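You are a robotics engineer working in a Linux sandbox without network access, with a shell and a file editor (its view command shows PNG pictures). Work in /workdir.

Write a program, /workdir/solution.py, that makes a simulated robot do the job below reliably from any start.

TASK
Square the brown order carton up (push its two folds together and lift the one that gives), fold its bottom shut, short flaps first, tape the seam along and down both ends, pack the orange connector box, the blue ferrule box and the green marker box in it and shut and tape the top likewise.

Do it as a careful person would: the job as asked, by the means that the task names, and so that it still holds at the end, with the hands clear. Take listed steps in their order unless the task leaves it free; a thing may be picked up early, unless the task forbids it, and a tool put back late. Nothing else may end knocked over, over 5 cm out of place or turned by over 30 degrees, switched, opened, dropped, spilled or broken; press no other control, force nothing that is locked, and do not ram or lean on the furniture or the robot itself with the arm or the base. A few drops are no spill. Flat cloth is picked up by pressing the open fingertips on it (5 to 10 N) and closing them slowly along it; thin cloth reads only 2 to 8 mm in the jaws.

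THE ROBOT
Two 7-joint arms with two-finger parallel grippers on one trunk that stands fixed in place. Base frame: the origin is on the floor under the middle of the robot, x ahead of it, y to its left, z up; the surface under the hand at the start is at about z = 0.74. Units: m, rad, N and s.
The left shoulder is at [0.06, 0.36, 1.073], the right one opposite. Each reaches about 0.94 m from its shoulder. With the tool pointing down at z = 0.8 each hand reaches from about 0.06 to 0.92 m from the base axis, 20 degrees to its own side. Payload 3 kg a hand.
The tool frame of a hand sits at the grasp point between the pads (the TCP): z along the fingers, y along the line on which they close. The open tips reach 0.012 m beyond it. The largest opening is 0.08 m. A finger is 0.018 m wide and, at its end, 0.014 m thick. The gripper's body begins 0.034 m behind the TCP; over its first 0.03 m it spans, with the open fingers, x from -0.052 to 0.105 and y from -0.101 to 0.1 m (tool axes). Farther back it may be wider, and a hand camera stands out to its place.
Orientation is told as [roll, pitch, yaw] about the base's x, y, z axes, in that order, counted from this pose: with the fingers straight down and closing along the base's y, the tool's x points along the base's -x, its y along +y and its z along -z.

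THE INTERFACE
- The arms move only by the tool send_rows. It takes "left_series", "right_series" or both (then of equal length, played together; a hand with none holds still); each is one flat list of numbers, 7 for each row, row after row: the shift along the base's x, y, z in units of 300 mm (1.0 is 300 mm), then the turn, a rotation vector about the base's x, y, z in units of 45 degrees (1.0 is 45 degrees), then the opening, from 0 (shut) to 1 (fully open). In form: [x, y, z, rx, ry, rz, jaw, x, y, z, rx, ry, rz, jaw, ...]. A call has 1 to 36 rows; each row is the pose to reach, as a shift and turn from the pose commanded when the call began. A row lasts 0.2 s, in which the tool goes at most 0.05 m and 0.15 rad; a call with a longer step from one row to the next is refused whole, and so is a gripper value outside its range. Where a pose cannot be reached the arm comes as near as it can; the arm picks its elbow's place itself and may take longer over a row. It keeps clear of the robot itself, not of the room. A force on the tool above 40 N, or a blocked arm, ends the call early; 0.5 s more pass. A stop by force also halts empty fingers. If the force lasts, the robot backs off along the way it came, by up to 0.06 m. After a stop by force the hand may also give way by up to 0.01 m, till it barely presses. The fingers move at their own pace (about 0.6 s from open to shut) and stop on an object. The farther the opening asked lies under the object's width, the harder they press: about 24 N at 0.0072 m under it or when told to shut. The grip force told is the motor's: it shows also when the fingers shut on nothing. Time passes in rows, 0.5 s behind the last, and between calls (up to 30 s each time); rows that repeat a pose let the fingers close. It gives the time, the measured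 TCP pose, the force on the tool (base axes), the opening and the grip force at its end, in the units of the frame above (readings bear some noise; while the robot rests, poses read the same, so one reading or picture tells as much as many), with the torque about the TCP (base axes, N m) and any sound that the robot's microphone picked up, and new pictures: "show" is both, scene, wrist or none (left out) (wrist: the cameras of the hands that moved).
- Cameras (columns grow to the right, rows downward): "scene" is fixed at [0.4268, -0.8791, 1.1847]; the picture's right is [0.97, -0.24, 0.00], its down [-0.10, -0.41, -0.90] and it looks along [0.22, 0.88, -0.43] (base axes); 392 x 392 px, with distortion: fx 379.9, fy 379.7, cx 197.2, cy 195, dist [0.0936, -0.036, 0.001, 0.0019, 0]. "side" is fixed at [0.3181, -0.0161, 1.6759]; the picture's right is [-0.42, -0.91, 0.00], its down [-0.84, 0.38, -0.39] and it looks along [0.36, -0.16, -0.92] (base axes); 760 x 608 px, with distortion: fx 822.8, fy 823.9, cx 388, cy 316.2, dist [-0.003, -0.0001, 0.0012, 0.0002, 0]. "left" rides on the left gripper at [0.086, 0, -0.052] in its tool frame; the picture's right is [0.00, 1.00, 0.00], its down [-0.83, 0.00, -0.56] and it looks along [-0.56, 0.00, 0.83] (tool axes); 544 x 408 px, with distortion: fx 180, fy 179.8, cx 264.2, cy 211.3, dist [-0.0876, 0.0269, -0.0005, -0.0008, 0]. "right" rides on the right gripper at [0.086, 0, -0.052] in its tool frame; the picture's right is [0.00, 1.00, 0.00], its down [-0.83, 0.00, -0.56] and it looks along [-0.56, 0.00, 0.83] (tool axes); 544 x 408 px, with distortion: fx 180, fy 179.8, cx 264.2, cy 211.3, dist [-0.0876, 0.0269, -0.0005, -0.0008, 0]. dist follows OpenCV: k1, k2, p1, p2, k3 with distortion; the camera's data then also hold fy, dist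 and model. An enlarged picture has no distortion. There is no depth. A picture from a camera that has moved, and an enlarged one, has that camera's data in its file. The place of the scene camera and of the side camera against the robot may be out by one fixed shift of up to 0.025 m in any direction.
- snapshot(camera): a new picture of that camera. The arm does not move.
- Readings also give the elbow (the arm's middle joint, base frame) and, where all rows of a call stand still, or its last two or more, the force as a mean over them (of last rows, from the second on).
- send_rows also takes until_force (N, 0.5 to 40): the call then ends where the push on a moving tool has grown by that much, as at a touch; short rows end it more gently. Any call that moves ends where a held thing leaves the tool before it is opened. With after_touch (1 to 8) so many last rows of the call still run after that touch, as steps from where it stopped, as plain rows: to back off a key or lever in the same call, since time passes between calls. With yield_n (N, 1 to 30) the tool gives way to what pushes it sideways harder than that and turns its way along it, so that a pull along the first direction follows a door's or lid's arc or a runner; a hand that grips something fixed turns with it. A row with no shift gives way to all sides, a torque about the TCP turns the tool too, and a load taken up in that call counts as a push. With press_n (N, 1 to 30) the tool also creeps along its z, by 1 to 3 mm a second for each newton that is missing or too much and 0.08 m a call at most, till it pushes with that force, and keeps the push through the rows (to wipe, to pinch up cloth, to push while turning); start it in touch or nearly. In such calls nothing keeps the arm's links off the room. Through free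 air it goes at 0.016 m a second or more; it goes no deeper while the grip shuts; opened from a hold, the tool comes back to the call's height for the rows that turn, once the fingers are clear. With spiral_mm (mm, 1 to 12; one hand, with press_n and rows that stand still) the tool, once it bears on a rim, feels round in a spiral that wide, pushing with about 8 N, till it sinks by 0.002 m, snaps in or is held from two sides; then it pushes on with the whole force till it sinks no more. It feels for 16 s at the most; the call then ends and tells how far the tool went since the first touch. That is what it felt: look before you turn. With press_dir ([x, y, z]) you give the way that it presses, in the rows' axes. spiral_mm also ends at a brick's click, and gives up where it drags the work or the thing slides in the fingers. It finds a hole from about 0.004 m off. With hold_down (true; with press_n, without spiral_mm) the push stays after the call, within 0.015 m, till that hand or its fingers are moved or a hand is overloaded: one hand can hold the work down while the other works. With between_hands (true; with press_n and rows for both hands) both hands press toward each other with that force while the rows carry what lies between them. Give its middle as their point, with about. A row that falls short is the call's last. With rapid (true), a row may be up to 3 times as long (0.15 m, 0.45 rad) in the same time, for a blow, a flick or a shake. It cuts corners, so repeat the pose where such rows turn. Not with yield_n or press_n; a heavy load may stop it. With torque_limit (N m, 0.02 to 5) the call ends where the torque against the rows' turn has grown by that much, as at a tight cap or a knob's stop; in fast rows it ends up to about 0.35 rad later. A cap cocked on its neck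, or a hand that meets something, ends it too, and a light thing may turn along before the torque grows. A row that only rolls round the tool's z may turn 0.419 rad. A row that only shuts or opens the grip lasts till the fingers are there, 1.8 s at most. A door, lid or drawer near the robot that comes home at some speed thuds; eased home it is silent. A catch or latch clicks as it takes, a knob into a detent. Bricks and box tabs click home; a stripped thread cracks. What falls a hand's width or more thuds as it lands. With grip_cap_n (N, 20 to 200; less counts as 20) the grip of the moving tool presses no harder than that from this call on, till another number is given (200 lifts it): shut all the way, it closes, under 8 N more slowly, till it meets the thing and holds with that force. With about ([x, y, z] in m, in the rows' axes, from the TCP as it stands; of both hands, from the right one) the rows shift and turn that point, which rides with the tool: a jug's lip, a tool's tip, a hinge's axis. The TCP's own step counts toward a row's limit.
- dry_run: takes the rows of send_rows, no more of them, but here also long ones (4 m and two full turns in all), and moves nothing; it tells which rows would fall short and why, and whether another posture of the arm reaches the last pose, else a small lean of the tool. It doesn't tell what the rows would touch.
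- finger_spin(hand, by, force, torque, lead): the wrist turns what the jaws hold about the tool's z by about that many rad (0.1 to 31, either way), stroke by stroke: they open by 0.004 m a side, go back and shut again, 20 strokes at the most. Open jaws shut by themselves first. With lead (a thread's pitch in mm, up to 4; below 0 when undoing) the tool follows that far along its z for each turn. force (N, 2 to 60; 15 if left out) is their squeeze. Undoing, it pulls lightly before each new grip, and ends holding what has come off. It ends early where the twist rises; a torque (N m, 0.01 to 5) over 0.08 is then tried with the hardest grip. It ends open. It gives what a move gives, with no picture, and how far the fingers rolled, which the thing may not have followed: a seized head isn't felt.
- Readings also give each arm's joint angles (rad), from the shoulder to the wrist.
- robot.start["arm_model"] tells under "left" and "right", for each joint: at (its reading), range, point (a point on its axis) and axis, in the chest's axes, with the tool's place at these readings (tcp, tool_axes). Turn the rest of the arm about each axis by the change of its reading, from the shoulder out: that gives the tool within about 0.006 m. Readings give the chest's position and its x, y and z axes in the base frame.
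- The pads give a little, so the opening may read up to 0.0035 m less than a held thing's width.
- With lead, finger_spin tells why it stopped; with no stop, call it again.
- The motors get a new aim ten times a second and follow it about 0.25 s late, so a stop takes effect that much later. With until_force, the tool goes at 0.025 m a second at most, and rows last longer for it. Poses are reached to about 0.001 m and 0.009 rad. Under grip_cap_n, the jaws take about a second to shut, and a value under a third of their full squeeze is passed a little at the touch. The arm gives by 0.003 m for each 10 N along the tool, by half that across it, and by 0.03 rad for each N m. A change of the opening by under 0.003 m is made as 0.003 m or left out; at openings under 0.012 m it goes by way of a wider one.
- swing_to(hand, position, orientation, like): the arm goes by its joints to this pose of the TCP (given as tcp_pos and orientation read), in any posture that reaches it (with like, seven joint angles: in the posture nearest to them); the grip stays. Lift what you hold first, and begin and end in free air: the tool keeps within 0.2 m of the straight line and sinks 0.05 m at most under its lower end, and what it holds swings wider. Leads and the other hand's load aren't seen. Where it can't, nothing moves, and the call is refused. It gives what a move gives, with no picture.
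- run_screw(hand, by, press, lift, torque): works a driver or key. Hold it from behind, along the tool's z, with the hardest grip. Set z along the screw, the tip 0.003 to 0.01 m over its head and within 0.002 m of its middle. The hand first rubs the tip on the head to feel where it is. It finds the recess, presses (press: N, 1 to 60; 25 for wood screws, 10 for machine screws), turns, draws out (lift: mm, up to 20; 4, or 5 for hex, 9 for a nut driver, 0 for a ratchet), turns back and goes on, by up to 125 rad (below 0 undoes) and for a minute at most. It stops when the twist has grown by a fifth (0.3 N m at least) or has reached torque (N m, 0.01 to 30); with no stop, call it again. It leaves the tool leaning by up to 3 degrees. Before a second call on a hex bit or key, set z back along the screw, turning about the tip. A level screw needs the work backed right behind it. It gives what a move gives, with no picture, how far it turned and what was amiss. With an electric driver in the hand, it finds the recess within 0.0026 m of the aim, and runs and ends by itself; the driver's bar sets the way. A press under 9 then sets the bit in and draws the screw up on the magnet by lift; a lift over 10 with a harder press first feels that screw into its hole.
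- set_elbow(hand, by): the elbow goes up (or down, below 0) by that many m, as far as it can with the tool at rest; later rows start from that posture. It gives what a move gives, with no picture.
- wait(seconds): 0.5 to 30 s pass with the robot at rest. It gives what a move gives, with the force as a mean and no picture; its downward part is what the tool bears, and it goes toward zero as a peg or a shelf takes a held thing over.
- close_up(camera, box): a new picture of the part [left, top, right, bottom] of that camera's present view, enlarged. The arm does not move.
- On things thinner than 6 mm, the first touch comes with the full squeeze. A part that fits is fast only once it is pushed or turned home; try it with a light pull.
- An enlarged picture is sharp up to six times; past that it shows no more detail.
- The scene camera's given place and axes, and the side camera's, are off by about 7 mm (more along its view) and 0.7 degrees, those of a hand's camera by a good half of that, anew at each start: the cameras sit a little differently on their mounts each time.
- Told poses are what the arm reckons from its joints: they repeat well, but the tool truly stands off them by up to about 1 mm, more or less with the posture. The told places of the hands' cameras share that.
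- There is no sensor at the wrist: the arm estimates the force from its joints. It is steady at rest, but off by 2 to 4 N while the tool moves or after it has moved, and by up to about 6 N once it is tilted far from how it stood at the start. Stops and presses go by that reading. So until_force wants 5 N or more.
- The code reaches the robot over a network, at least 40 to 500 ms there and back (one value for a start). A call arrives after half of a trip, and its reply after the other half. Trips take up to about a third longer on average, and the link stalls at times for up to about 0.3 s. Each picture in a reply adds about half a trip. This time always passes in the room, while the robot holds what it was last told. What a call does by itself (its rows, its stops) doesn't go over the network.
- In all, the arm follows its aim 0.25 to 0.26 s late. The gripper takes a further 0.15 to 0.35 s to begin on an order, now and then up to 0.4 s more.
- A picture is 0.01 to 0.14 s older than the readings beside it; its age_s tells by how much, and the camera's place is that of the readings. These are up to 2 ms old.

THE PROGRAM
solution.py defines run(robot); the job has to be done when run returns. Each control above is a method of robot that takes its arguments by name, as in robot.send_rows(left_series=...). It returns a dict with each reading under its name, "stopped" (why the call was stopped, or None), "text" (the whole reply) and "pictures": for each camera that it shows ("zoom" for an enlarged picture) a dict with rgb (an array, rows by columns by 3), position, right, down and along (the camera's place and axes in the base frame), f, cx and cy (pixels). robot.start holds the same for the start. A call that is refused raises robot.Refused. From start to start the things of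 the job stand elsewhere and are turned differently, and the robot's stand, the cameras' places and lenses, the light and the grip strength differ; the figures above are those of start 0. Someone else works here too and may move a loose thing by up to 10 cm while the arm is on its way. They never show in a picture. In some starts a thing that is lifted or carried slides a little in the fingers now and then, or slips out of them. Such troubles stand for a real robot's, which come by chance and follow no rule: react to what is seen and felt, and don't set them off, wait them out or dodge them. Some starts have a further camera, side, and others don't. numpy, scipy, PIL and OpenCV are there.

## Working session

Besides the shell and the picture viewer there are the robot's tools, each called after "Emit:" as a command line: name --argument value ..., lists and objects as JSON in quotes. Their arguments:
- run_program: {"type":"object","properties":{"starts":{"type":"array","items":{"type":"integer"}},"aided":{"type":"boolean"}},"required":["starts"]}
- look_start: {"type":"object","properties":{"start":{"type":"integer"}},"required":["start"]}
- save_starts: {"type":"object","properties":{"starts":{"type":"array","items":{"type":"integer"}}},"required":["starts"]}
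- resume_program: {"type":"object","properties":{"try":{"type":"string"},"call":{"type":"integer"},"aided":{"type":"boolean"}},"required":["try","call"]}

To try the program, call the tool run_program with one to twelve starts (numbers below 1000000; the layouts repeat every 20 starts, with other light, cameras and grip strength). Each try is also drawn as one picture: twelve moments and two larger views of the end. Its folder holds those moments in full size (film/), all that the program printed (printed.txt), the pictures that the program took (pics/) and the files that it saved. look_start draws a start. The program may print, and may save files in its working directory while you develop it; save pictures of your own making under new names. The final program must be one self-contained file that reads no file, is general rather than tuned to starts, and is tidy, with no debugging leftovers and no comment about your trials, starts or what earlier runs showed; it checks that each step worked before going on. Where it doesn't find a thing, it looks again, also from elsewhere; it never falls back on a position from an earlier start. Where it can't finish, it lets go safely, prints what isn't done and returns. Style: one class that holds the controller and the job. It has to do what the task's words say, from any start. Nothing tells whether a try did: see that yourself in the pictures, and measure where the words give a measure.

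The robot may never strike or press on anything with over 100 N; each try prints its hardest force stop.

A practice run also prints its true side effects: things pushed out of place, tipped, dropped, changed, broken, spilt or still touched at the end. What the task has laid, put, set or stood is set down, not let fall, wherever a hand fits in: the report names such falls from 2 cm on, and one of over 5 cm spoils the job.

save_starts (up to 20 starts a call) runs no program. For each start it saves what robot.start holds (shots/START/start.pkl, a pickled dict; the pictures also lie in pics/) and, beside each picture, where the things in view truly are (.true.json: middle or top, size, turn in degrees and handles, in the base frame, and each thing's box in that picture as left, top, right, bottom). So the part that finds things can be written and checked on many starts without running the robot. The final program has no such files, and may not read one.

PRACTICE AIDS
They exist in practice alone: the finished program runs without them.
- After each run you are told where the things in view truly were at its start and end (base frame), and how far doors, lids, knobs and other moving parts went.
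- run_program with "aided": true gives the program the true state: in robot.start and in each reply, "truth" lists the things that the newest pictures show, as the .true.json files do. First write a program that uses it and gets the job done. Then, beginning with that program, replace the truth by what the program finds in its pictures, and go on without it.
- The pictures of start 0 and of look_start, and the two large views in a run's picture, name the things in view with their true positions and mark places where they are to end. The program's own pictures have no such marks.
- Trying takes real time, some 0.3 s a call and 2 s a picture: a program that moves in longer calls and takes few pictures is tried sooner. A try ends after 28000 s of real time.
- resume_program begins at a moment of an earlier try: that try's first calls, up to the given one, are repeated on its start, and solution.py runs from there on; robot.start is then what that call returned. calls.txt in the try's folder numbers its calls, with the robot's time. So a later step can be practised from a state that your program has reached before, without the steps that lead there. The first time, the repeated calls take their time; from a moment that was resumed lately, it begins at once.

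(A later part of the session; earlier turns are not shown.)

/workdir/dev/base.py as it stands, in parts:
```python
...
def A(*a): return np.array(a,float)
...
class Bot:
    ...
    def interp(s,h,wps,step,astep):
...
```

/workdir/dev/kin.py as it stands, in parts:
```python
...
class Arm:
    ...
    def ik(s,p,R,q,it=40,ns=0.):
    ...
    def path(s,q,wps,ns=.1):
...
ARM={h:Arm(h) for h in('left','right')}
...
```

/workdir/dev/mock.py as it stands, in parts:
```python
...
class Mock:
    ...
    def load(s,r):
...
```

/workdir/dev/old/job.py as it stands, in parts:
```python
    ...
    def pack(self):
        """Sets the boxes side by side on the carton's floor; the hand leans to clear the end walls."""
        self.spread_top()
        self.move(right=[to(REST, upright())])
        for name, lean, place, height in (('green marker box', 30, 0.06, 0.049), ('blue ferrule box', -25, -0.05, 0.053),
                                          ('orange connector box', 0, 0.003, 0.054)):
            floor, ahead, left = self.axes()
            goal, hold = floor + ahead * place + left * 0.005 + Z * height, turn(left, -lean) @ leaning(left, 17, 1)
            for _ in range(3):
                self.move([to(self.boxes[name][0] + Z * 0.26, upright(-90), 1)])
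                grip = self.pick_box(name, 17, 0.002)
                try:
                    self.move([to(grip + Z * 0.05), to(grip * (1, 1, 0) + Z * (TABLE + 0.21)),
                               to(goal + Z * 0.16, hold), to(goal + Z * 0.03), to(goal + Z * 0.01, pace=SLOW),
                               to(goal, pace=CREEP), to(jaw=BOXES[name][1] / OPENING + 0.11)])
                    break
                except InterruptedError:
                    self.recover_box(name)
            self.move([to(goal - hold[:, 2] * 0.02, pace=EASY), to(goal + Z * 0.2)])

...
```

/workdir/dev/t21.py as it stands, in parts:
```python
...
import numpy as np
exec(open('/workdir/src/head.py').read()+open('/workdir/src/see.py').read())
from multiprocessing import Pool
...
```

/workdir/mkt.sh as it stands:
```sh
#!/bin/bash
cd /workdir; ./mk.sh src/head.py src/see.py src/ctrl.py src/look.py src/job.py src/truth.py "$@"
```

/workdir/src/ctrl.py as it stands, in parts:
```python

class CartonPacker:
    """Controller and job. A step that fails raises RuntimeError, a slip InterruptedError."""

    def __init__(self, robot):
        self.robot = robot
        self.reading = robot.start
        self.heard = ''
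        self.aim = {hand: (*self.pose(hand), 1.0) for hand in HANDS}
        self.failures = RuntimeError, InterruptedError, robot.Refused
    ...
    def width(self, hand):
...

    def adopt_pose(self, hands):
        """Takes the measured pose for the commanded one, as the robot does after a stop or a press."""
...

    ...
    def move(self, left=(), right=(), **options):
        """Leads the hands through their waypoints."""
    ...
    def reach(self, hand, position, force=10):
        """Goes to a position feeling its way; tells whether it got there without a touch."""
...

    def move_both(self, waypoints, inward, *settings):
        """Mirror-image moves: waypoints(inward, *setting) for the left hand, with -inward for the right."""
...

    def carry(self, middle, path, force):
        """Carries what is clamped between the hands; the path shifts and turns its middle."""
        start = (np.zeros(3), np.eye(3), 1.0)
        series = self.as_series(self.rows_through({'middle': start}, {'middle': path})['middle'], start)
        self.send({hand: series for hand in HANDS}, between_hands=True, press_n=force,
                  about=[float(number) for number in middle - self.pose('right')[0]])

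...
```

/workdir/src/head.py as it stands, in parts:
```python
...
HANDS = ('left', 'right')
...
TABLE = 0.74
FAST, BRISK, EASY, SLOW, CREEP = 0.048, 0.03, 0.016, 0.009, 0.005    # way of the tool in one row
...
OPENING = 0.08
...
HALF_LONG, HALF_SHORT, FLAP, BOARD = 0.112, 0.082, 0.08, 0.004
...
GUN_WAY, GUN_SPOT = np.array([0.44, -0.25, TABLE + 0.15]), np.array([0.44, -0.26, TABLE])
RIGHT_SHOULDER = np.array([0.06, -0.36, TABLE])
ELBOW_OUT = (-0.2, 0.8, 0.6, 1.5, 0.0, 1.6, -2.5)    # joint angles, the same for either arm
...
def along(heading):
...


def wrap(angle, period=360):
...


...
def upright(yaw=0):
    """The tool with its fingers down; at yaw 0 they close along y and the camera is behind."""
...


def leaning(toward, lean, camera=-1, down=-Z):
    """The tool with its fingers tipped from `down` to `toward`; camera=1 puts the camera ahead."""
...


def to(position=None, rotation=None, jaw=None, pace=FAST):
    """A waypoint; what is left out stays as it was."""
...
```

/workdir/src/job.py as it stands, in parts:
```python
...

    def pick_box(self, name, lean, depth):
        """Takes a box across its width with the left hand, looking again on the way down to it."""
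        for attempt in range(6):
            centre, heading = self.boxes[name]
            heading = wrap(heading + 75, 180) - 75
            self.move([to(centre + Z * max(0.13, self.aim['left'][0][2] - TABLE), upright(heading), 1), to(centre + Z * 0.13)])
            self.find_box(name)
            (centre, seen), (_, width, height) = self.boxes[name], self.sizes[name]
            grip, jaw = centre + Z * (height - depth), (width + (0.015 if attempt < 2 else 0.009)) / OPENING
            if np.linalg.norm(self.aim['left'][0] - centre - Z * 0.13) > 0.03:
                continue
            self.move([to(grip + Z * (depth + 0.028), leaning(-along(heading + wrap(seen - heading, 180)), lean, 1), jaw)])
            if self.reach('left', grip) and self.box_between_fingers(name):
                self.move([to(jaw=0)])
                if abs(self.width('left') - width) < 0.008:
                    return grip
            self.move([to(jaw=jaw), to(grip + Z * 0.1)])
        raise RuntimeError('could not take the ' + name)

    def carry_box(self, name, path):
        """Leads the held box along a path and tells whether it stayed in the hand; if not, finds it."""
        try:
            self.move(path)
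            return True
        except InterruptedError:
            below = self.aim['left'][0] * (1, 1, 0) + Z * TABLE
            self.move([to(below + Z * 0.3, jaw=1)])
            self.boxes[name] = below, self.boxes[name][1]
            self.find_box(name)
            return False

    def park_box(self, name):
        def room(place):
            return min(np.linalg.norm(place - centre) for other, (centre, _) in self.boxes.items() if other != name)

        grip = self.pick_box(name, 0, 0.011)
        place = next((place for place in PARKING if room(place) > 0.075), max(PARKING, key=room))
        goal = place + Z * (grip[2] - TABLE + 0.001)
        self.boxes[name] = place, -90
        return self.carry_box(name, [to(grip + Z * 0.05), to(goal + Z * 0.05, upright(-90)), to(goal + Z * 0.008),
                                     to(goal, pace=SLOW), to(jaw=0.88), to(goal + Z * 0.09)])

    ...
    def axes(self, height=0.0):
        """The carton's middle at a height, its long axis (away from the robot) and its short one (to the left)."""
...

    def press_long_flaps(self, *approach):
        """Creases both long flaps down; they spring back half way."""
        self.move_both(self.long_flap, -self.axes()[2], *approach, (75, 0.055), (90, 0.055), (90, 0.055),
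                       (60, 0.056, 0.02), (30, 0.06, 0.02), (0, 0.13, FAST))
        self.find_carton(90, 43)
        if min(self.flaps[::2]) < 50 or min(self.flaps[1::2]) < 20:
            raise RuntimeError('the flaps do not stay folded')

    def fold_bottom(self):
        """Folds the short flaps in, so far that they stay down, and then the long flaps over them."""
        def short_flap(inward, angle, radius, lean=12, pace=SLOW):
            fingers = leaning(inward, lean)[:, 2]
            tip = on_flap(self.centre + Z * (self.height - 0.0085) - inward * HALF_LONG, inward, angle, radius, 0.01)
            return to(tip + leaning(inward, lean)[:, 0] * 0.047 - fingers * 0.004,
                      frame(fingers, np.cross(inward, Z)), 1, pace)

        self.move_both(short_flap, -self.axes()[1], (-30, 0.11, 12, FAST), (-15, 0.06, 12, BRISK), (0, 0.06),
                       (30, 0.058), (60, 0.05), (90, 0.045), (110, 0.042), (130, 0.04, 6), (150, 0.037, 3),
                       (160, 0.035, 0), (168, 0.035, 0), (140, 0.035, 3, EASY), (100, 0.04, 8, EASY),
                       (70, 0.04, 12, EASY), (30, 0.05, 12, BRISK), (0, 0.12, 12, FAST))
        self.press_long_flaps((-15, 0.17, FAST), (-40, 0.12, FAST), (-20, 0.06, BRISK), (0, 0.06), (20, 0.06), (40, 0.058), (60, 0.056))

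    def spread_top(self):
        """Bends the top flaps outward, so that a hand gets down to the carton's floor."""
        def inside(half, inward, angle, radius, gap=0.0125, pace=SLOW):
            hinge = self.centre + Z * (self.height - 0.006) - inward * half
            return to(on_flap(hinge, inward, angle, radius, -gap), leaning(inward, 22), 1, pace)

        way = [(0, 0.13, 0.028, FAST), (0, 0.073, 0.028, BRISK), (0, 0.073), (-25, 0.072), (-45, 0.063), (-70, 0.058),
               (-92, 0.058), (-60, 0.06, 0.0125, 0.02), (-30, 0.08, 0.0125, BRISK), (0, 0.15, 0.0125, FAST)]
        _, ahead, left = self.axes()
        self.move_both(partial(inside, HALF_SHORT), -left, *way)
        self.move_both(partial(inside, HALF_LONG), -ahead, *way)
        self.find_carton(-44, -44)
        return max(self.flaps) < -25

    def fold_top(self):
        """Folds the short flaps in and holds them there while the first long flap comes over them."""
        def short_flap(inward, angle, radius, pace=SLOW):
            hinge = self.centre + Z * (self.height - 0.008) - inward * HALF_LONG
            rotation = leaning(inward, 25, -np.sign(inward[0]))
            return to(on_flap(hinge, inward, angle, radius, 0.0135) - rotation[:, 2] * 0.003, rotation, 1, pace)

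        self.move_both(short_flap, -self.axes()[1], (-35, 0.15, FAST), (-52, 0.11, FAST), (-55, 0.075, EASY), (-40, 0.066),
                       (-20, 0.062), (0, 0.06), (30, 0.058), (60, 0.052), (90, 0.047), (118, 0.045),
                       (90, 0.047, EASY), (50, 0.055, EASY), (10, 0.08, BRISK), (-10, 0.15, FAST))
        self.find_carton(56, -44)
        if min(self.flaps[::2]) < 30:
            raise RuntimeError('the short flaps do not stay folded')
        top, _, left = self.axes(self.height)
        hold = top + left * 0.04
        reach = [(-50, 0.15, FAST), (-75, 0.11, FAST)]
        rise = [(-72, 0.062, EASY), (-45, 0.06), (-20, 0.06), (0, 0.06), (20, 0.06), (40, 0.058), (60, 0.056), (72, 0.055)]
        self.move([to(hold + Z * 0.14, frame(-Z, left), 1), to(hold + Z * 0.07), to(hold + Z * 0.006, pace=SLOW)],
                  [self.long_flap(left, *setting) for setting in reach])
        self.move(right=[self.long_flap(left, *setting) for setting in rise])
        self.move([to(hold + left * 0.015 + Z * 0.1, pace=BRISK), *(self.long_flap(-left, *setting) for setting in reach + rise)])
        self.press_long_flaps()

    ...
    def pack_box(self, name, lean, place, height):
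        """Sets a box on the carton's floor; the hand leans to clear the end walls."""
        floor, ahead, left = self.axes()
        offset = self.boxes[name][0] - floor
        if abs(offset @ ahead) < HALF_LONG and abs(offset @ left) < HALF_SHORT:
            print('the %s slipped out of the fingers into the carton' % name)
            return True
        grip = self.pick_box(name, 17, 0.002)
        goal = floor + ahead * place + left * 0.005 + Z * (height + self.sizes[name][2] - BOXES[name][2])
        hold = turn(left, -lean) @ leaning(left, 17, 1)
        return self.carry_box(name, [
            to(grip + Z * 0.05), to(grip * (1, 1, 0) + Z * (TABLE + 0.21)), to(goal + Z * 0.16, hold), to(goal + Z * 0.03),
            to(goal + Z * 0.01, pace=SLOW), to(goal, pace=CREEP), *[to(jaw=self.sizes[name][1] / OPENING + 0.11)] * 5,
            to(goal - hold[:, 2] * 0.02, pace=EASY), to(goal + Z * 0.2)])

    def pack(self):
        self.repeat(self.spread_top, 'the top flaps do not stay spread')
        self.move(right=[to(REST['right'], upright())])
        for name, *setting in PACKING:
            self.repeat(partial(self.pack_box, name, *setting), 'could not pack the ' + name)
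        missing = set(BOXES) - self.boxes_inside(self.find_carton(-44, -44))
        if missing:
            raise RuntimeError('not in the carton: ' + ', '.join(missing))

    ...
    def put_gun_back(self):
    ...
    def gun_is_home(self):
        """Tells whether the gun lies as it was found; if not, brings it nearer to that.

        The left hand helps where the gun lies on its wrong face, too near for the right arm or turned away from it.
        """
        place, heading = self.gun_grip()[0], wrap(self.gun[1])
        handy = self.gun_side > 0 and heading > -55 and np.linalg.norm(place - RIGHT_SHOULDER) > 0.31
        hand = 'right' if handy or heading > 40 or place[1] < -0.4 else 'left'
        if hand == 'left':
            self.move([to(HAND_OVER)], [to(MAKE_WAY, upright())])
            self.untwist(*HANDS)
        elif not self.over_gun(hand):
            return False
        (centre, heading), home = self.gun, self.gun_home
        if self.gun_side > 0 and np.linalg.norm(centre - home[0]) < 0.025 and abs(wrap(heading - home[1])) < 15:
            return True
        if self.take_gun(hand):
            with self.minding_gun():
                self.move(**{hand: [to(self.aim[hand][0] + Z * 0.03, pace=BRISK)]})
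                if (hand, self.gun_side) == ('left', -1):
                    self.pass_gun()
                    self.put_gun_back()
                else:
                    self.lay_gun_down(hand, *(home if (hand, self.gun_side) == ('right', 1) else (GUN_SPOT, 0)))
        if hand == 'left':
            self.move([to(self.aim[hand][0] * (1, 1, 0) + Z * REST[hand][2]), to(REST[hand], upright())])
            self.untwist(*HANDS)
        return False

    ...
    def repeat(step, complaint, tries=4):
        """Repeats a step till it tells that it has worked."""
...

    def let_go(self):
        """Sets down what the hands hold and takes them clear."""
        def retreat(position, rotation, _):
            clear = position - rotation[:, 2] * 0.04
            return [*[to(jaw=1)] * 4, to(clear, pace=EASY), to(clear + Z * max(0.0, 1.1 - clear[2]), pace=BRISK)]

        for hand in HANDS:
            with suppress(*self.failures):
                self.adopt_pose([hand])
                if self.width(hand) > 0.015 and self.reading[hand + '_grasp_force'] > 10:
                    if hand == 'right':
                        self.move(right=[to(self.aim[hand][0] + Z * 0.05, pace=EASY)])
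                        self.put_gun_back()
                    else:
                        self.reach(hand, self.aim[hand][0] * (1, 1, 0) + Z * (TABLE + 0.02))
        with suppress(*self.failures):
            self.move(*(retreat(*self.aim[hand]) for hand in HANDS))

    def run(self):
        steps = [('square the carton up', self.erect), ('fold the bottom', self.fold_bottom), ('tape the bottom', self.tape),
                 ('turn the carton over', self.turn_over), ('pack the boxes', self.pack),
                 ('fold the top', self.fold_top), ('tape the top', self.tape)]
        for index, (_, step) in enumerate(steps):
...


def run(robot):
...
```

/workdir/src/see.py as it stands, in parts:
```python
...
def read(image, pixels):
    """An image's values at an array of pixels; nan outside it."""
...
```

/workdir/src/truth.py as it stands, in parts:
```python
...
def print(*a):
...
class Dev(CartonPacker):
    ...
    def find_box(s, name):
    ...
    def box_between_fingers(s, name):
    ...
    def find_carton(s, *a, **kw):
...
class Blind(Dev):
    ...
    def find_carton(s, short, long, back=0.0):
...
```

```bash
cd /workdir && python - <<'E'
import json,glob,numpy as np
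for n in range(20):
    th={}
    for f in glob.glob('shots/%d/pics/*.true.json'%n):
        for t in json.load(open(f))['things']: th[t['name']]=t
    o=''
    for k in ('green marker box','blue ferrule box','orange connector box'):
        t=th[k]; c=t['centre']; d=np.hypot(c[0]-.06,c[1]-.36); a=np.degrees(np.arctan2(c[1]-.36,c[0]-.06))
        o+=' | %.2f %.2f h%4.0f d%.2f out%4.0f'%(c[0],c[1],(t['yaw']+90)%180-90,d,a)
    print(n,o)
E
sed -n 1,22p runs/058_start113/log.txt | cut -c1-220
```

```text
0  | 0.68 0.17 h  85 d0.65 out -17 | 0.56 0.16 h  -9 d0.54 out -22 | 0.52 0.02 h -54 d0.57 out -36
1  | 0.68 0.03 h -67 d0.70 out -28 | 0.45 0.18 h  31 d0.43 out -24 | 0.40 -0.02 h  54 d0.51 out -48
2  | 0.67 0.14 h -22 d0.65 out -19 | 0.47 0.15 h -56 d0.46 out -27 | 0.33 0.13 h -73 d0.35 out -40
3  | 0.60 0.23 h -60 d0.55 out -13 | 0.35 0.17 h  43 d0.35 out -33 | 0.37 0.29 h  43 d0.31 out -14
4  | 0.61 0.07 h -43 d0.62 out -28 | 0.75 0.10 h -87 d0.74 out -21 | 0.46 0.03 h -26 d0.52 out -40
5  | 0.58 0.15 h -57 d0.56 out -22 | 0.39 0.04 h  10 d0.46 out -44 | 0.45 0.24 h  88 d0.41 out -16
6  | 0.49 0.20 h  54 d0.46 out -21 | 0.70 0.14 h -54 d0.67 out -19 | 0.52 0.33 h  70 d0.46 out  -4
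7  | 0.65 0.22 h  77 d0.61 out -13 | 0.51 0.27 h  14 d0.46 out -12 | 0.61 0.07 h -15 d0.62 out -28
8  | 0.69 0.09 h -10 d0.68 out -23 | 0.55 0.08 h  -3 d0.57 out -29 | 0.49 0.18 h -32 d0.46 out -23
9  | 0.57 0.02 h -52 d0.61 out -34 | 0.42 -0.01 h  67 d0.52 out -46 | 0.32 0.00 h  57 d0.44 out -54
10  | 0.62 0.14 h -21 d0.60 out -21 | 0.42 0.07 h -64 d0.46 out -39 | 0.45 0.20 h -71 d0.42 out -23
11  | 0.34 0.07 h -82 d0.40 out -47 | 0.59 0.02 h -14 d0.63 out -33 | 0.45 0.03 h  50 d0.51 out -40
12  | 0.73 0.05 h -55 d0.74 out -25 | 0.57 0.07 h   1 d0.59 out -30 | 0.43 0.09 h -53 d0.46 out -36
13  | 0.53 0.24 h  68 d0.49 out -14 | 0.35 0.31 h  30 d0.29 out -11 | 0.30 0.18 h  32 d0.30 out -37
14  | 0.62 0.17 h   1 d0.60 out -19 | 0.43 0.01 h  54 d0.50 out -43 | 0.61 0.02 h  72 d0.64 out -32
15  | 0.70 0.11 h  21 d0.69 out -21 | 0.59 0.22 h  89 d0.54 out -15 | 0.41 0.20 h  65 d0.39 out -24
16  | 0.47 0.12 h   0 d0.48 out -30 | 0.61 0.02 h  81 d0.65 out -31 | 0.31 0.08 h  67 d0.38 out -49
17  | 0.65 0.16 h  18 d0.62 out -19 | 0.33 0.22 h -39 d0.30 out -27 | 0.45 0.14 h   9 d0.45 out -30
18  | 0.59 0.10 h  73 d0.59 out -26 | 0.34 0.10 h  64 d0.39 out -43 | 0.49 0.15 h -65 d0.48 out -27
19  | 0.57 0.22 h  36 d0.53 out -16 | 0.72 0.18 h  -4 d0.68 out -15 | 0.40 0.24 h -85 d0.36 out -19
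#1 t2 overlook<survey |l p[0.42 0.2  1.1 ] |r p[ 0.42 -0.34  1.1 ] 
#4 t5 survey<survey |l p[0.5   0.2   1.021] |r p[ 0.5   -0.361  1.061] 
    V2 survey cpu0.7 flat [ 0.446 -0.124] -119 gun [ 0.499 -0.412] 7 [0.533 0.242] 67 [0.349 0.304] 30 [0.304 0.178] 31 [ 1.  3.  3.  6. -1.  3.] [-1.  1.  2.  2.  1. -0.]
#7 t8 pick_box<park_box |l p[0.532 0.243 0.87 ] 
    V3 green marker box [0.533 0.243] 68 
#9 t9 pick_box<park_box |l p[0.532 0.244 0.801] 
#10 t11 pick_box<park_box |l p[0.533 0.244 0.761] 
    V4 between True [0.533 0.243] 68
#12 t13 pick_box<park_box |l p[0.532 0.244 0.761] w46.8 g34 M[-0.2  0.2 -0.1] 
#13 t16 carry_box<park_box |l p[0.8   0.325 0.852] 
#14 t20 pick_box<park_box |l p[0.349 0.305 0.87 ] 
    V5 blue ferrule box [0.347 0.307] 30 
#16 t21 pick_box<park_box |l p[0.347 0.307 0.811] e[ 0.3 -0.   7.4] left hand out of reach, approached as far as the arm can: row 2 (row 2: joint 4 at its end (1 is at the shoulder); short by 0.007 m and 0.0 rad) 
#17 t22 pick_box<park_box |l p[0.347 0.307 0.81 ] e[ 0.3 -0.3 44.8] left hand out of reach, approached as far as the arm can: row 1 (row 1: joint 4 at its end (1 is at the shoulder); short by 0.014 m and 0.0 rad) 
    V6 between True [0.347 0.307] 30
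#19 t24 pick_box<park_box |l p[0.347 0.307 0.81 ] w0.0 g26 M[-0.2 -0.1 -0.1] 
#20 t26 pick_box<park_box |l p[0.347 0.307 0.865] 
#21 t27 pick_box<park_box |l p[0.347 0.307 0.87 ] 
    V7 blue ferrule box [0.346 0.308] 30 
#23 t29 pick_box<park_box |l p[0.347 0.308 0.81 ] e[ 0.2 -0.   5.6] left hand out of reach, approached as far as the arm can: row 2 (row 2: joint 4 at its end (1 is at the shoulder); short by 0.006 m and 0.0 rad) 
#24 t30 pick_box<park_box |l p[0.346 0.308 0.808] e[ 0.   0.4 42.6] left hand out of reach, approached as far as the arm can: row 1 (row 1: joint 4 at its end (1 is at the shoulder); short by 0.013 m and 0.0 rad) 
    V8 between True [0.346 0.308] 30
```

```bash
cd /workdir && cp -r src src_058 && python - <<'E'
import re
p='src/job.py'; s=open(p).read()
old=s[s.index('    def pick_box(self'):s.index('    def carry_box(self')]
new='''    def box_hold(self, name, least_lean):
        """The left hand's turn and lean for a box; near the shoulder the arm gets there only if the hand leans."""
        centre, heading = self.boxes[name]
        x, y, _ = centre - SHOULDERS['left']
        outward = np.degrees(np.arctan2(y, x))
        lean = max(least_lean, np.interp(np.hypot(x, y), (0.25, 0.35), (30, 0)))
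        return leaning(-along(outward + wrap(heading - outward, 180)), lean, 1), lean

    def pick_box(self, name, least_lean):
        """Takes a box across its width with the left hand, looking again on the way down; returns place and lean."""
        for attempt in range(6):
            hold, _ = self.box_hold(name, 0)
            lookout = self.boxes[name][0] - hold[:, 2] * 0.13
            self.move([to(np.maximum(lookout, self.aim['left'][0] * Z), hold, 1), to(lookout)])
            self.find_box(name)
            (centre, _), (_, width, height) = self.boxes[name], self.sizes[name]
            if np.linalg.norm(centre - hold[:, 2] * 0.13 - lookout) > 0.03:
                continue
            hold, lean = self.box_hold(name, least_lean)
            grip = centre + Z * (height - np.interp(lean, (0, 17), (0.011, 0.002)))
            jaw = (width + (0.015 if attempt < 2 else 0.009)) / OPENING
            self.move([to(centre + Z * (height + 0.028), hold, jaw)])
            if self.reach('left', grip) and self.box_between_fingers(name):
                self.move([to(jaw=0)])
                if abs(self.width('left') - width) < 0.008:
                    return grip, lean
            self.move([to(jaw=jaw), to(grip + Z * 0.1)])
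        raise RuntimeError('could not take the ' + name)

'''
s=s.replace(old,new)
s=s.replace("grip = self.pick_box(name, 0, 0.011)","grip, lean = self.pick_box(name, 0)")
s=s.replace("to(goal + Z * 0.05, upright(-90))","to(goal + Z * 0.05, leaning(Y, lean, 1))")
s=s.replace("grip = self.pick_box(name, 17, 0.002)","grip, held = self.pick_box(name, 17)")
s=s.replace("leaning(left, 17, 1)","leaning(left, held, 1)")
s=s.replace("RIGHT_SHOULDER","SHOULDERS['right']")
open(p,'w').write(s)
p='src/head.py'; s=open(p).read()
s=s.replace("RIGHT_SHOULDER = np.array([0.06, -0.36, TABLE])","SHOULDERS = {'left': np.array([0.06, 0.36, TABLE]), 'right': np.array([0.06, -0.36, TABLE])}    # seen from above")
open(p,'w').write(s)
E
cat dev/kin.py | head -60; grep -n "pick_box\|between" runs/058_start112/log.txt | tail -12 | cut -c1-160
```

```text
import numpy as np, pickle, glob, sys
sys.path.insert(0,'/workdir/dev')
from scipy.spatial.transform import Rotation as Rot
exec(open('/workdir/dev/base.py').read().split('_print=print')[0])
S=pickle.load(open('/workdir/shots/18/start.pkl','rb'))
CH=np.array([0,0,1.073])
def rod(a,t):
    K=np.array([[0,-a[2],a[1]],[a[2],0,-a[0]],[-a[1],a[0],0]]); return np.eye(3)+np.sin(t)*K+(1-np.cos(t))*K@K
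class Arm:
    def __init__(s,h):
        m=S['arm_model'][h]; s.h=h
        s.q0=np.array(m['at']); s.lim=np.array(m['range']); s.P=np.array(m['point'])+CH; s.ax=np.array([unit(a) for a in m['axis']])
        s.tcp=np.array(m['tcp'])+CH; s.T=np.array(m['tool_axes']).T
    def fk(s,q):
        R=np.eye(3); t=np.zeros(3); P=[];AX=[]
        for i in range(7):
            p=R@s.P[i]+t; a=R@s.ax[i]; P.append(p); AX.append(a)
            Ri=rod(a,q[i]-s.q0[i]); R=Ri@R; t=Ri@(t-p)+p
        return R@s.tcp+t,R@s.T,np.array(P),np.array(AX)
    def ik(s,p,R,q,it=40,ns=0.):
        q=q.copy()
        for k in range(it):
            pp,RR,P,AX=s.fk(q); e=np.r_[p-pp,rv(R@RR.T)*.3]
            if np.abs(e).max()<2e-4 and k>1: break
            J=np.r_[np.cross(AX,pp-P).T,AX.T*.3]
            w=np.ones(7)
            for _ in range(3):
                Jw=J*w; Ji=Jw.T@np.linalg.inv(Jw@Jw.T+1e-4*np.eye(6)); dq=w*(Ji@e)
                if ns:
                    m=np.minimum(q-s.lim[:,0],s.lim[:,1]-q); g=np.sign(s.lim.mean(1)-q)*np.maximum(0,.5-m)
                    dq+=ns*w*((np.eye(7)-Ji@Jw)@g)
                bad=((q+dq<s.lim[:,0])|(q+dq>s.lim[:,1]))&(w>0)
                if not bad.any(): break
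                w[bad]=0
            q=np.clip(q+dq*min(1,.3/max(1e-9,np.abs(dq).max())),s.lim[:,0],s.lim[:,1])
        return q,np.linalg.norm(e)
    def path(s,q,wps,ns=.1):
        out=[];worst=0
        for p1,R1 in wps:
            p,R=s.fk(q)[:2]; d=rv(R1@R.T); n=int(max(np.linalg.norm(p1-p)/.04,np.linalg.norm(d)/.14))+1; worst=0;mm=9
            for i in range(1,n+1):
                q,e=s.ik(p+(p1-p)*i/n,Rot.from_rotvec(d*i/n).as_matrix()@R,q,ns=ns); worst=max(worst,e); mm=min(mm,s.margin(q))
            out.append((q,worst,mm))
        return out
    def margin(s,q): return np.minimum(q-s.lim[:,0],s.lim[:,1]-q).min()
    def sols(s,p,R,n=30,seed=0):
        rng=np.random.default_rng(seed); out=[]
        for i in range(n):
            q,e=s.ik(p,R,rng.uniform(s.lim[:,0],s.lim[:,1])*.6+.4*s.q0,it=80,ns=.3)
            if e<1e-3: out.append(q)
        return sorted(out,key=lambda q:-s.margin(q))
ARM={h:Arm(h) for h in('left','right')}
if __name__=='__main__':
    prev=None
    for i in range(0,40):
        try: n,r=pickle.load(open('/workdir/runs/016_start18/rep/%d.pkl'%i,'rb'))
        except: break
        if 'left_tcp_pos' not in r: continue
        for h in('left','right'):
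            q=np.array(r[h+'_joint angles']); p=np.array(r[h+'_tcp_pos']); R=Rot.from_euler('xyz',r[h+'_orientation']).as_matrix()@R0
158:    V35 between True [0.802 0.327] 90
159:#178 t462 pick_box<pack_box |l p[0.802 0.326 0.771] w46.4 g29 M[-0.   0.  -0.1] 
161:#180 t472 pick_box<pack_box |l p[0.72  0.325 0.87 ] 
163:#182 t474 pick_box<pack_box |l p[0.72  0.325 0.805] 
164:#183 t476 pick_box<pack_box |l p[0.721 0.324 0.775] 
165:    V37 between True [0.721 0.325] 90
166:#185 t479 pick_box<pack_box |l p[0.721 0.324 0.775] w48.6 g29 M[-0.2  0.   0. ] 
168:#187 t489 pick_box<pack_box |l p[0.64  0.326 0.871] 
170:#189 t491 pick_box<pack_box |l p[0.642 0.325 0.809] e[ 0.2 -0.4  1.3] 
171:#190 t494 pick_box<pack_box |l p[0.641 0.324 0.778] 
172:    V39 between True [0.642 0.325] 90
173:#192 t496 pick_box<pack_box |l p[0.641 0.324 0.778] w50.8 g29 M[-0.2 -0.1 -0. ] 
```

```bash
cd /workdir && python - <<'E'
p='src/job.py'; s=open(p).read()
old=s[s.index('    def box_hold(self'):s.index('    def carry_box(self')]
new='''    def pick_box(self, name, least_lean):
        """Takes a box across its width with the left hand, looking again on the way down; returns place and lean."""
        for attempt in range(6):
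            centre, heading = self.boxes[name]
            x, y, _ = centre - SHOULDERS['left']
            lean = np.interp(np.hypot(x, y), (0.25, 0.35), (30, 0))    # the arm cannot fold up any nearer
            handy = np.degrees(np.arctan2(y, x)) if lean else -75
            heading = handy + wrap(heading - handy, 180)
            hold = leaning(-along(heading), lean, 1)
            back = hold[:, 2] * -0.13
            self.move([to(np.maximum(centre + back, self.aim['left'][0] * Z), hold, 1), to(centre + back)])
            self.find_box(name)
            (centre, seen), (_, width, height), lean = self.boxes[name], self.sizes[name], max(lean, least_lean)
            if np.linalg.norm(self.aim['left'][0] - centre - back) > 0.03:
                continue
            grip = centre + Z * (height - np.interp(lean, (0, 17), (0.011, 0.002)))
            jaw = (width + (0.015 if attempt < 2 else 0.009)) / OPENING
            self.move([to(centre + Z * (height + 0.028), leaning(-along(heading + wrap(seen - heading, 180)), lean, 1), jaw)])
            if self.reach('left', grip) and self.box_between_fingers(name):
                self.move([to(jaw=0)])
                if abs(self.width('left') - width) < 0.008:
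                    return grip, lean
            self.move([to(jaw=jaw), to(grip + Z * 0.1)])
        raise RuntimeError('could not take the ' + name)

'''
s=s.replace(old,new)
open(p,'w').write(s)
E
cat > dev/t22.py <<'E'
import sys; sys.path.insert(0,'/workdir/dev')
from kin import *
src=open('/workdir/src/head.py').read(); H={}; exec(src[:src.index('class Carton')],H)
globals().update({k:H[k] for k in ('leaning','along','upright','wrap','Z','Y','TABLE','SHOULDERS')})
a=ARM['left']; print(a.lim.T)
q0,e=a.ik(A(.5,.2,1.02),upright(-90),a.q0,it=100)
for out in (-60,-40,-20,0,20):
  for d in (.2,.22,.24,.26,.28,.3,.32,.34,.36):
    o=''
    for rel in (-90,-60,-30,0,30,60,89):
        c=SHOULDERS['left']+along(out)*d; lean=np.interp(d,(.25,.35),(30,0)); handy=out if lean else -75
        h=handy+wrap(out+rel-handy,180); hold=leaning(-along(h),lean,1); look=c-hold[:,2]*.13
        r=a.path(q0,[(np.maximum(look,Z*1.02),hold),(look,hold),(c+Z*.06,hold),(c+Z*.03,hold),(c+Z*.08,hold),(A(.72,.325,.82),leaning(Y,lean,1))])
        w=max(x[1] for x in r); o+=' %6.2f'%(min(x[2] for x in r) if w<1e-3 else -w*10)
    print(out,d,o)
E
python dev/t22.py
```

```text
Traceback (most recent call last):
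  File "/workdir/dev/t22.py", line 3, in <module>
    src=open('/workdir/src/head.py').read(); H={}; exec(src[:src.index('class Carton')],H)
                                                             ~~~~~~~~~^^^^^^^^^^^^^^^^
ValueError: substring not found
```

```bash
cd /workdir && sed -i "s/exec(src\[:src.index('class Carton')\],H)/exec(src,H)/" dev/t22.py && python dev/t22.py
```

```text
[[-2.8623 -1.7279 -2.8623  0.1047 -2.8623 -0.576  -3.6477]
 [ 2.8623  1.7279  2.8623  3.0369  2.8623  3.1241  2.0769]]
-60 0.2   -0.22  -0.03   0.02   0.05   0.03   0.00  -0.21
-60 0.22   -0.08   0.00   0.08   0.11   0.09   0.03  -0.06
-60 0.24    0.00   0.07   0.15   0.17   0.15   0.08   0.01
-60 0.26    0.01   0.10   0.17   0.20   0.17   0.11   0.05
-60 0.28    0.02   0.11   0.17   0.19   0.17   0.12   0.07
-60 0.3    0.04   0.12   0.16   0.18   0.16   0.13   0.09
-60 0.32    0.07   0.14   0.16   0.17   0.16   0.14   0.11
-60 0.34    0.12   0.15   0.16   0.17   0.16   0.15   0.14
-60 0.36    0.18   0.18   0.18   0.19   0.19   0.19   0.18
-40 0.2   -0.22  -0.05   0.02   0.05   0.03   0.00  -0.21
-40 0.22   -0.06   0.01   0.09   0.11   0.09   0.03  -0.05
-40 0.24    0.00   0.07   0.15   0.17   0.15   0.08   0.00
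-40 0.26    0.02   0.11   0.17   0.20   0.17   0.11   0.04
-40 0.28    0.03   0.12   0.17   0.19   0.17   0.12   0.06
-40 0.3    0.05   0.13   0.16   0.18   0.16   0.13   0.08
-40 0.32    0.08   0.14   0.16   0.17   0.16   0.14   0.10
-40 0.34    0.12   0.15   0.16   0.17   0.16   0.15   0.13
-40 0.36    0.18   0.18   0.18   0.18   0.18   0.18   0.18
-20 0.2   -0.22  -0.05   0.03   0.05   0.03   0.00  -0.21
-20 0.22   -0.05   0.02   0.09   0.11   0.09   0.02  -0.07
-20 0.24    0.00   0.08   0.15   0.17   0.15   0.08   0.00
-20 0.26    0.03   0.11   0.17   0.20   0.17   0.11   0.04
-20 0.28    0.04   0.12   0.17   0.19   0.17   0.12   0.06
-20 0.3    0.05   0.13   0.16   0.18   0.16   0.13   0.07
-20 0.32    0.08   0.14   0.16   0.17   0.16   0.14   0.10
-20 0.34    0.12   0.15   0.16   0.16   0.16   0.15   0.13
-20 0.36    0.18   0.18   0.18   0.18   0.18   0.18   0.18
0 0.2   -0.22   0.00   0.03   0.05   0.03   0.00  -0.21
0 0.22   -0.05   0.02   0.09   0.11   0.09   0.02  -0.06
0 0.24    0.00   0.08   0.15   0.17   0.15   0.08   0.00
0 0.26    0.04   0.11   0.17   0.20   0.17   0.11   0.04
0 0.28    0.04   0.12   0.17   0.19   0.17   0.12   0.05
0 0.3    0.06   0.13   0.16   0.18   0.16   0.13   0.07
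0 0.32    0.09   0.14   0.16   0.17   0.16   0.14   0.09
0 0.34    0.13   0.15   0.16   0.16   0.16   0.15   0.13
0 0.36    0.18   0.18   0.18   0.18   0.18   0.18   0.18
20 0.2   -0.22   0.00   0.03   0.05   0.02  -0.03  -1.90
20 0.22   -0.05   0.02   0.09   0.11   0.09   0.02  -1.61
20 0.24    0.00   0.08   0.15   0.17   0.15   0.08  -1.59
20 0.26    0.04   0.11   0.17   0.20   0.17   0.11  -1.47
20 0.28    0.05   0.12   0.17   0.19   0.17   0.12  -1.21
20 0.3    0.07   0.13   0.16   0.18   0.16   0.13  -1.09
20 0.32    0.09   0.14   0.16   0.17   0.16   0.14  -0.81
20 0.34    0.13   0.15   0.16   0.16   0.16   0.15  -0.73
20 0.36    0.18   0.18   0.18   0.06   0.19   0.19   0.18
```

```bash
cd /workdir && grep -h "flaps" runs/058_start11[2-8]/log.txt | grep -v "^#" | awk '{$1="";print}' | cut -c1-40 | paste - - - - - - - - 2>/dev/null | head -20 | cut -c1-220; grep -n "" runs/058_start119/log.txt | tail -14 | cut -c1-250; grep -n "fold_bottom\|spread_top\|fold_top\|press_long" runs/058_start112/log.txt | cut -c1-120
```

```text
 [0. 0. 0. 1.]	 [ 0. -1. 1. 1.]	 [90. 44. 90. 43.]	 [90. 90. 90. 90.]	 [90. 87. 90. 90.]	 [90. 86. 90. 85.]	 [90. 90. 90. 90.]	 [1. 1. 0. 3.]
 [-45. -44. -42. -44.]	 [-44. -44. -42. -45.]	 [ 56. -44. 56. -45.]	 [90. 43. 90. 41.]	 [90. 43. 90. 41.]	 [90. 90. 90. 90.]	 [90. 92. 90. 89.]	 [90. 93. 90. 90.]
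 [90. 90. 90. 90.]	 [0. 0. 0. 2.]	 [0. 0. 1. 2.]	 [90. 45. 90. 44.]	 [90. 90. 90. 90.]	 [90. 89. 90. 91.]	 [90. 87. 90. 89.]	 [90. 90. 90. 90.]
 [ 2. 2. -0. 3.]	 [-47. -46. -44. -45.]	 [-47. -46. -44. -45.]	 [ 56. -46. 56. -45.]	 [90. 41. 90. 43.]	 [90. 42. 90. 43.]	 [90. 90. 90. 90.]	 [90. 92. 90. 90.]
 [90. 92. 90. 92.]	 [90. 90. 90. 90.]	 [ 0. 0. -1. 2.]	 [-1. 0. 1. 1.]	 [90. 44. 90. 44.]	 [90. 90. 90. 90.]	 [90. 88. 90. 90.]	 [90. 87. 90. 86.]
 [90. 90. 90. 90.]	 [2. 2. 0. 3.]	 [-45. -45. -43. -43.]	 [-45. -45. -43. -43.]	 [ 56. -45. 56. -43.]	 [90. 43. 90. 41.]	 [90. 42. 90. 42.]	 [90. 90. 90. 90.]
 [90. 92. 90. 90.]	 [90. 92. 90. 91.]	 [90. 90. 90. 90.]	 [0. 0. 1. 3.]	 [1. 1. 1. 2.]	 [90. 45. 90. 45.]	 [90. 90. 90. 90.]	 [90. 89. 90. 91.]
 [90. 89. 90. 88.]	 [90. 90. 90. 90.]	 [ 3. 2. -1. 3.]	 [-45. -44. -42. -45.]	 [-45. -44. -42. -45.]	 [ 56. -44. 56. -45.]	 [90. 43. 90. 43.]	 [90. 44. 90. 43.]
 [90. 90. 90. 90.]	 [90. 92. 90. 90.]	 [90. 93. 90. 93.]	 [90. 90. 90. 90.]	 [0. 0. 1. 2.]	 [0. 0. 1. 2.]	 [90. 44. 90. 44.]	 [90. 90. 90. 90.]
 [90. 88. 90. 90.]	 [90. 88. 90. 88.]	 [90. 90. 90. 90.]	 [2. 2. 0. 3.]	 [-46. -45. -43. -44.]	 [-46. -45. -43. -44.]	 [ 56. -46. 56. -43.]	 [90. 42. 90. 42.]
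 [90. 40. 90. 42.]	 [90. 90. 90. 90.]	 [90. 90. 90. 90.]	 [90. 92. 90. 90.]	 [90. 93. 90. 92.]	 [90. 90. 90. 90.]	 [ 0. -0. 0. 1.]	 [ 0. -1. 1. 1.]
 [90. 44. 90. 44.]	 [90. 90. 90. 90.]	 [90. 89. 90. 90.]	 [90. 87. 90. 87.]	 [90. 90. 90. 90.]	 [1. 2. 0. 3.]	 [-45. -45. -43. -45.]	 [-45. -45. -43. -45.]
 [ 56. -45. 56. -45.]	 [90. 42. 90. 41.]	 [90. 42. 90. 41.]	 [90. 90. 90. 90.]	 [90. 92. 90. 90.]	 [90. 92. 90. 90.]	 [90. 90. 90. 90.]	
129:    V29 taped True
130:#151 t343 turn_over<<module> |l p[0.481 0.218 0.86 ] e[-0.1  2.4 -0.5] |r p[0.533 0.03  0.86 ] e[ 1.3 -3.3 -0.2] F[-0. -5.  2.] 
131:#152 t347 roll<turn_over |l p[0.436 0.201 0.854] F[-6.  9.  2.] |r p[0.489 0.014 0.853] F[  1. -11.   1.] 
132:#153 t349 turn_over<<module> |l p[0.431 0.213 0.851] e[ 0.3 -5.8  0.4] |r p[0.487 0.006 0.851] e[-4.   6.6  0.7] 
133:#154 t354 turn_over<<module> |l p[0.434 0.204 0.87 ] e[-0.3  4.   0.2] F[-4.  6.  3.] |r p[0.486 0.014 0.87 ] e[ 1.7 -3.3  0.4] F[ 1. -6.  3.] 
134:#155 t358 roll<turn_over |l p[0.453 0.207 0.807] F[-8. 10.  2.] |r p[0.507 0.02  0.808] F[  5. -12.   1.] 
135:#156 t362 turn_over<<module> |l p[0.428 0.306 0.993] e[ 2.7 -5.9  1. ] |r p[ 0.53  -0.077  0.991] e[-4.7  6.2 -0.4] 
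136:#157 t366 overlook<find_carton |l p[0.417 0.274 1.079] e[ 2.2 -5.8  0.7] |r p[ 0.41  -0.053  1.078] e[-4.8  7.3 -0.5] 
137:    V30 carton [0.463 0.112] 12.5 d[-2.  2.] -2.9 [ 3.  2.  1. -0.  3.] cpu0.1
138:       flaps [2. 1. 0. 3.] 
139:#160 t375 spread_top<pack |l p[0.448 0.18  0.992] |r p[0.478 0.044 0.992] 
140:#161 t380 spread_top<pack |l p[0.59  0.14  0.912] e[ 29.6   5.6 -80. ] |r p[0.337 0.085 0.914] e[-28.8  -6.2 -78.3] stopped in row 21 (right hand): the force on the tool passed its limit at 40 N (the readings are from after th
141:#162 t383 let_go<<module> |l p[0.604 0.143 1.1  ] |r p[0.321 0.081 1.1  ] 
142:Stopped: stopped in row 21 (right hand): the force on the tool passed its limit at 40 N (the readings are from after the stop); the commanded pose is now the measured one. Not done: pack the boxes, fold the top, tape the top.
49:#60 t142 fold_bottom<<module> |l p[0.626 0.148 0.89 ] e[-2.2 -1.7  1.6] F[-5. -1.  4.] |r p[0.352 0.09  0.891] e[1.7 
50:#61 t144 fold_bottom<<module> |l p[0.655 0.156 1.032] |r p[0.324 0.084 1.031] 
51:#62 t152 press_long_flaps<fold_bottom |l p[0.469 0.215 1.054] |r p[0.509 0.025 1.054] 
147:#166 t433 spread_top<pack |l p[0.45  0.178 0.993] |r p[0.482 0.043 0.992] 
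148:#167 t441 spread_top<pack |l p[0.563 0.133 0.993] |r p[0.369 0.086 0.992] 
179:#198 t518 fold_top<<module> |l p[0.53  0.12  0.846] e[-1.  -1.3  1. ] |r p[0.401 0.093 0.846] 
180:#199 t521 fold_top<<module> |l p[0.614 0.139 0.988] |r p[0.316 0.077 0.988] 
184:#203 t531 fold_top<<module> |l p[0.459 0.149 0.855] |r p[ 0.498 -0.08   0.861] 
185:#204 t537 fold_top<<module> |r p[0.472 0.074 0.878] e[ 0.6 -1.   1.9] F[ 1. -6.  6.] 
186:#205 t544 fold_top<<module> |l p[0.46  0.146 0.877] e[0.2 0.9 1.4] F[-2.  6.  4.] 
187:#206 t548 press_long_flaps<fold_top |l p[0.45  0.206 0.976] |r p[0.483 0.014 0.976] 
```

```bash
cd /workdir && python - <<'E'
p='src/job.py'; s=open(p).read()
old=s[s.index('    def press_long_flaps(self'):s.index('    def fold_bottom(self')]
new='''    def bend_flaps(self, waypoints, axis, way, short, long):
        """Both hands bend the two flaps across an axis, till the short and the long flaps stand about as given."""
        for _ in range(3):
            try:
                self.move_both(waypoints, -self.axes()[axis], *way)
            except RuntimeError:
                self.retreat()
            self.find_carton(short, long)
            if max(abs(self.flaps - (short, long) * 2)) < 20:
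                return
        raise RuntimeError('the flaps do not stay as they are bent')

    def press_long_flaps(self, *approach):
        """Creases both long flaps down; they spring back half way."""
        self.bend_flaps(self.long_flap, 2, [*approach, (75, 0.055), (90, 0.055), (90, 0.055),
                                            (60, 0.056, 0.02), (30, 0.06, 0.02), (0, 0.13, FAST)], 90, 43)

'''
s=s.replace(old,new)
old=s[s.index("        self.move_both(short_flap, -self.axes()[1], (-30, 0.11, 12, FAST)"):s.index("        self.press_long_flaps((-15")]
new='''        way = [(-30, 0.11, 12, FAST), (-15, 0.06, 12, BRISK), (0, 0.06), (30, 0.058), (60, 0.05), (90, 0.045), (110, 0.042),
               (130, 0.04, 6), (150, 0.037, 3), (160, 0.035, 0), (168, 0.035, 0), (140, 0.035, 3, EASY),
               (100, 0.04, 8, EASY), (70, 0.04, 12, EASY), (30, 0.05, 12, BRISK), (0, 0.12, 12, FAST)]
        self.bend_flaps(short_flap, 1, way, 90, 0)
'''
s=s.replace(old,new)
old=s[s.index("        _, ahead, left = self.axes()\n        self.move_both(partial(inside"):s.index("    def fold_top(self")]
new='''        self.bend_flaps(partial(inside, HALF_SHORT), 2, way, 0, -44)
        self.bend_flaps(partial(inside, HALF_LONG), 1, way, -44, -44)

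'''
s=s.replace(old,new)
old=s[s.index("        self.move_both(short_flap, -self.axes()[1], (-35, 0.15, FAST)"):s.index("        top, _, left = self.axes(self.height)\n        hold = top")]
new='''        way = [(-35, 0.15, FAST), (-52, 0.11, FAST), (-55, 0.075, EASY), (-40, 0.066), (-20, 0.062), (0, 0.06), (30, 0.058),
               (60, 0.052), (90, 0.047), (118, 0.045), (90, 0.047, EASY), (50, 0.055, EASY), (10, 0.08, BRISK), (-10, 0.15, FAST)]
        self.bend_flaps(short_flap, 1, way, 56, -44)
'''
s=s.replace(old,new)
s=s.replace("        self.repeat(self.spread_top, 'the top flaps do not stay spread')\n","        self.spread_top()\n")
old=s[s.index('    def let_go(self'):s.index('    def run(self')]
new='''    def let_go(self):
        """Sets down what the hands hold and takes them clear."""
        for hand in HANDS:
            with suppress(*self.failures):
                self.adopt_pose([hand])
                if self.width(hand) > 0.015 and self.reading[hand + '_grasp_force'] > 10:
                    if hand == 'right':
                        self.move(right=[to(self.aim[hand][0] + Z * 0.05, pace=EASY)])
                        self.put_gun_back()
                    else:
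                        self.reach(hand, self.aim[hand][0] * (1, 1, 0) + Z * (TABLE + 0.02))
        with suppress(*self.failures):
            self.retreat()

'''
s=s.replace(old,new)
s=s.replace("handy = np.degrees(np.arctan2(y, x)) if lean else -75","handy = min(np.degrees(np.arctan2(y, x)), -5) if lean else -75")
open(p,'w').write(s)
p='src/ctrl.py'; s=open(p).read()
s=s.replace('''    def carry(self, middle''','''    def retreat(self):
        """Opens both hands and draws them back and up."""
        def way(position, rotation, _):
            clear = position - rotation[:, 2] * 0.04
            return [*[to(jaw=1)] * 4, to(clear, pace=EASY), to(np.maximum(clear, Z * 1.1), pace=BRISK)]

        self.move(*(way(*self.aim[hand]) for hand in HANDS))

    def carry(self, middle''')
open(p,'w').write(s)
E
cat dev/vv.py; python dev/vv.py v.png 4 0.62 'runs/058_start123/views/02[5-8]*' 'runs/054_start111/views/02[4-7]*' 'runs/053_start111/views/01[6-9]*'
```

```text
import sys,pickle,glob,numpy as np,cv2
# vv.py out cols scale file[:idx[:l,t,r,b]]...
out,cols,sc=sys.argv[1],int(sys.argv[2]),float(sys.argv[3]); ims=[]
for a in sys.argv[4:]:
    f,*o=a.split(':')
    for g in sorted(glob.glob(f)):
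        P=pickle.load(open(g,'rb'))[1]
        for i,p in enumerate(P):
            if o and o[0] and int(o[0])!=i: continue
            im=p['rgb'][...,::-1]
            if len(o)>1: l,t,r,b=map(int,o[1].split(',')); im=im[t:b,l:r]
            im=cv2.resize(np.ascontiguousarray(im),None,fx=sc,fy=sc,interpolation=cv2.INTER_CUBIC if sc>1 else cv2.INTER_AREA)
            cv2.putText(im,g.split('start')[1].replace('/views/',' ')[:-4]+' %d'%i,(2,12),0,.42,(0,255,255),1); ims.append(im)
h,w=max(i.shape[0] for i in ims),max(i.shape[1] for i in ims); R=-(-len(ims)//cols); S=np.zeros((R*h,cols*w,3),np.uint8)
for k,i in enumerate(ims): S[k//cols*h:k//cols*h+i.shape[0],k%cols*w:k%cols*w+i.shape[1]]=i
cv2.imwrite(out,S)
```

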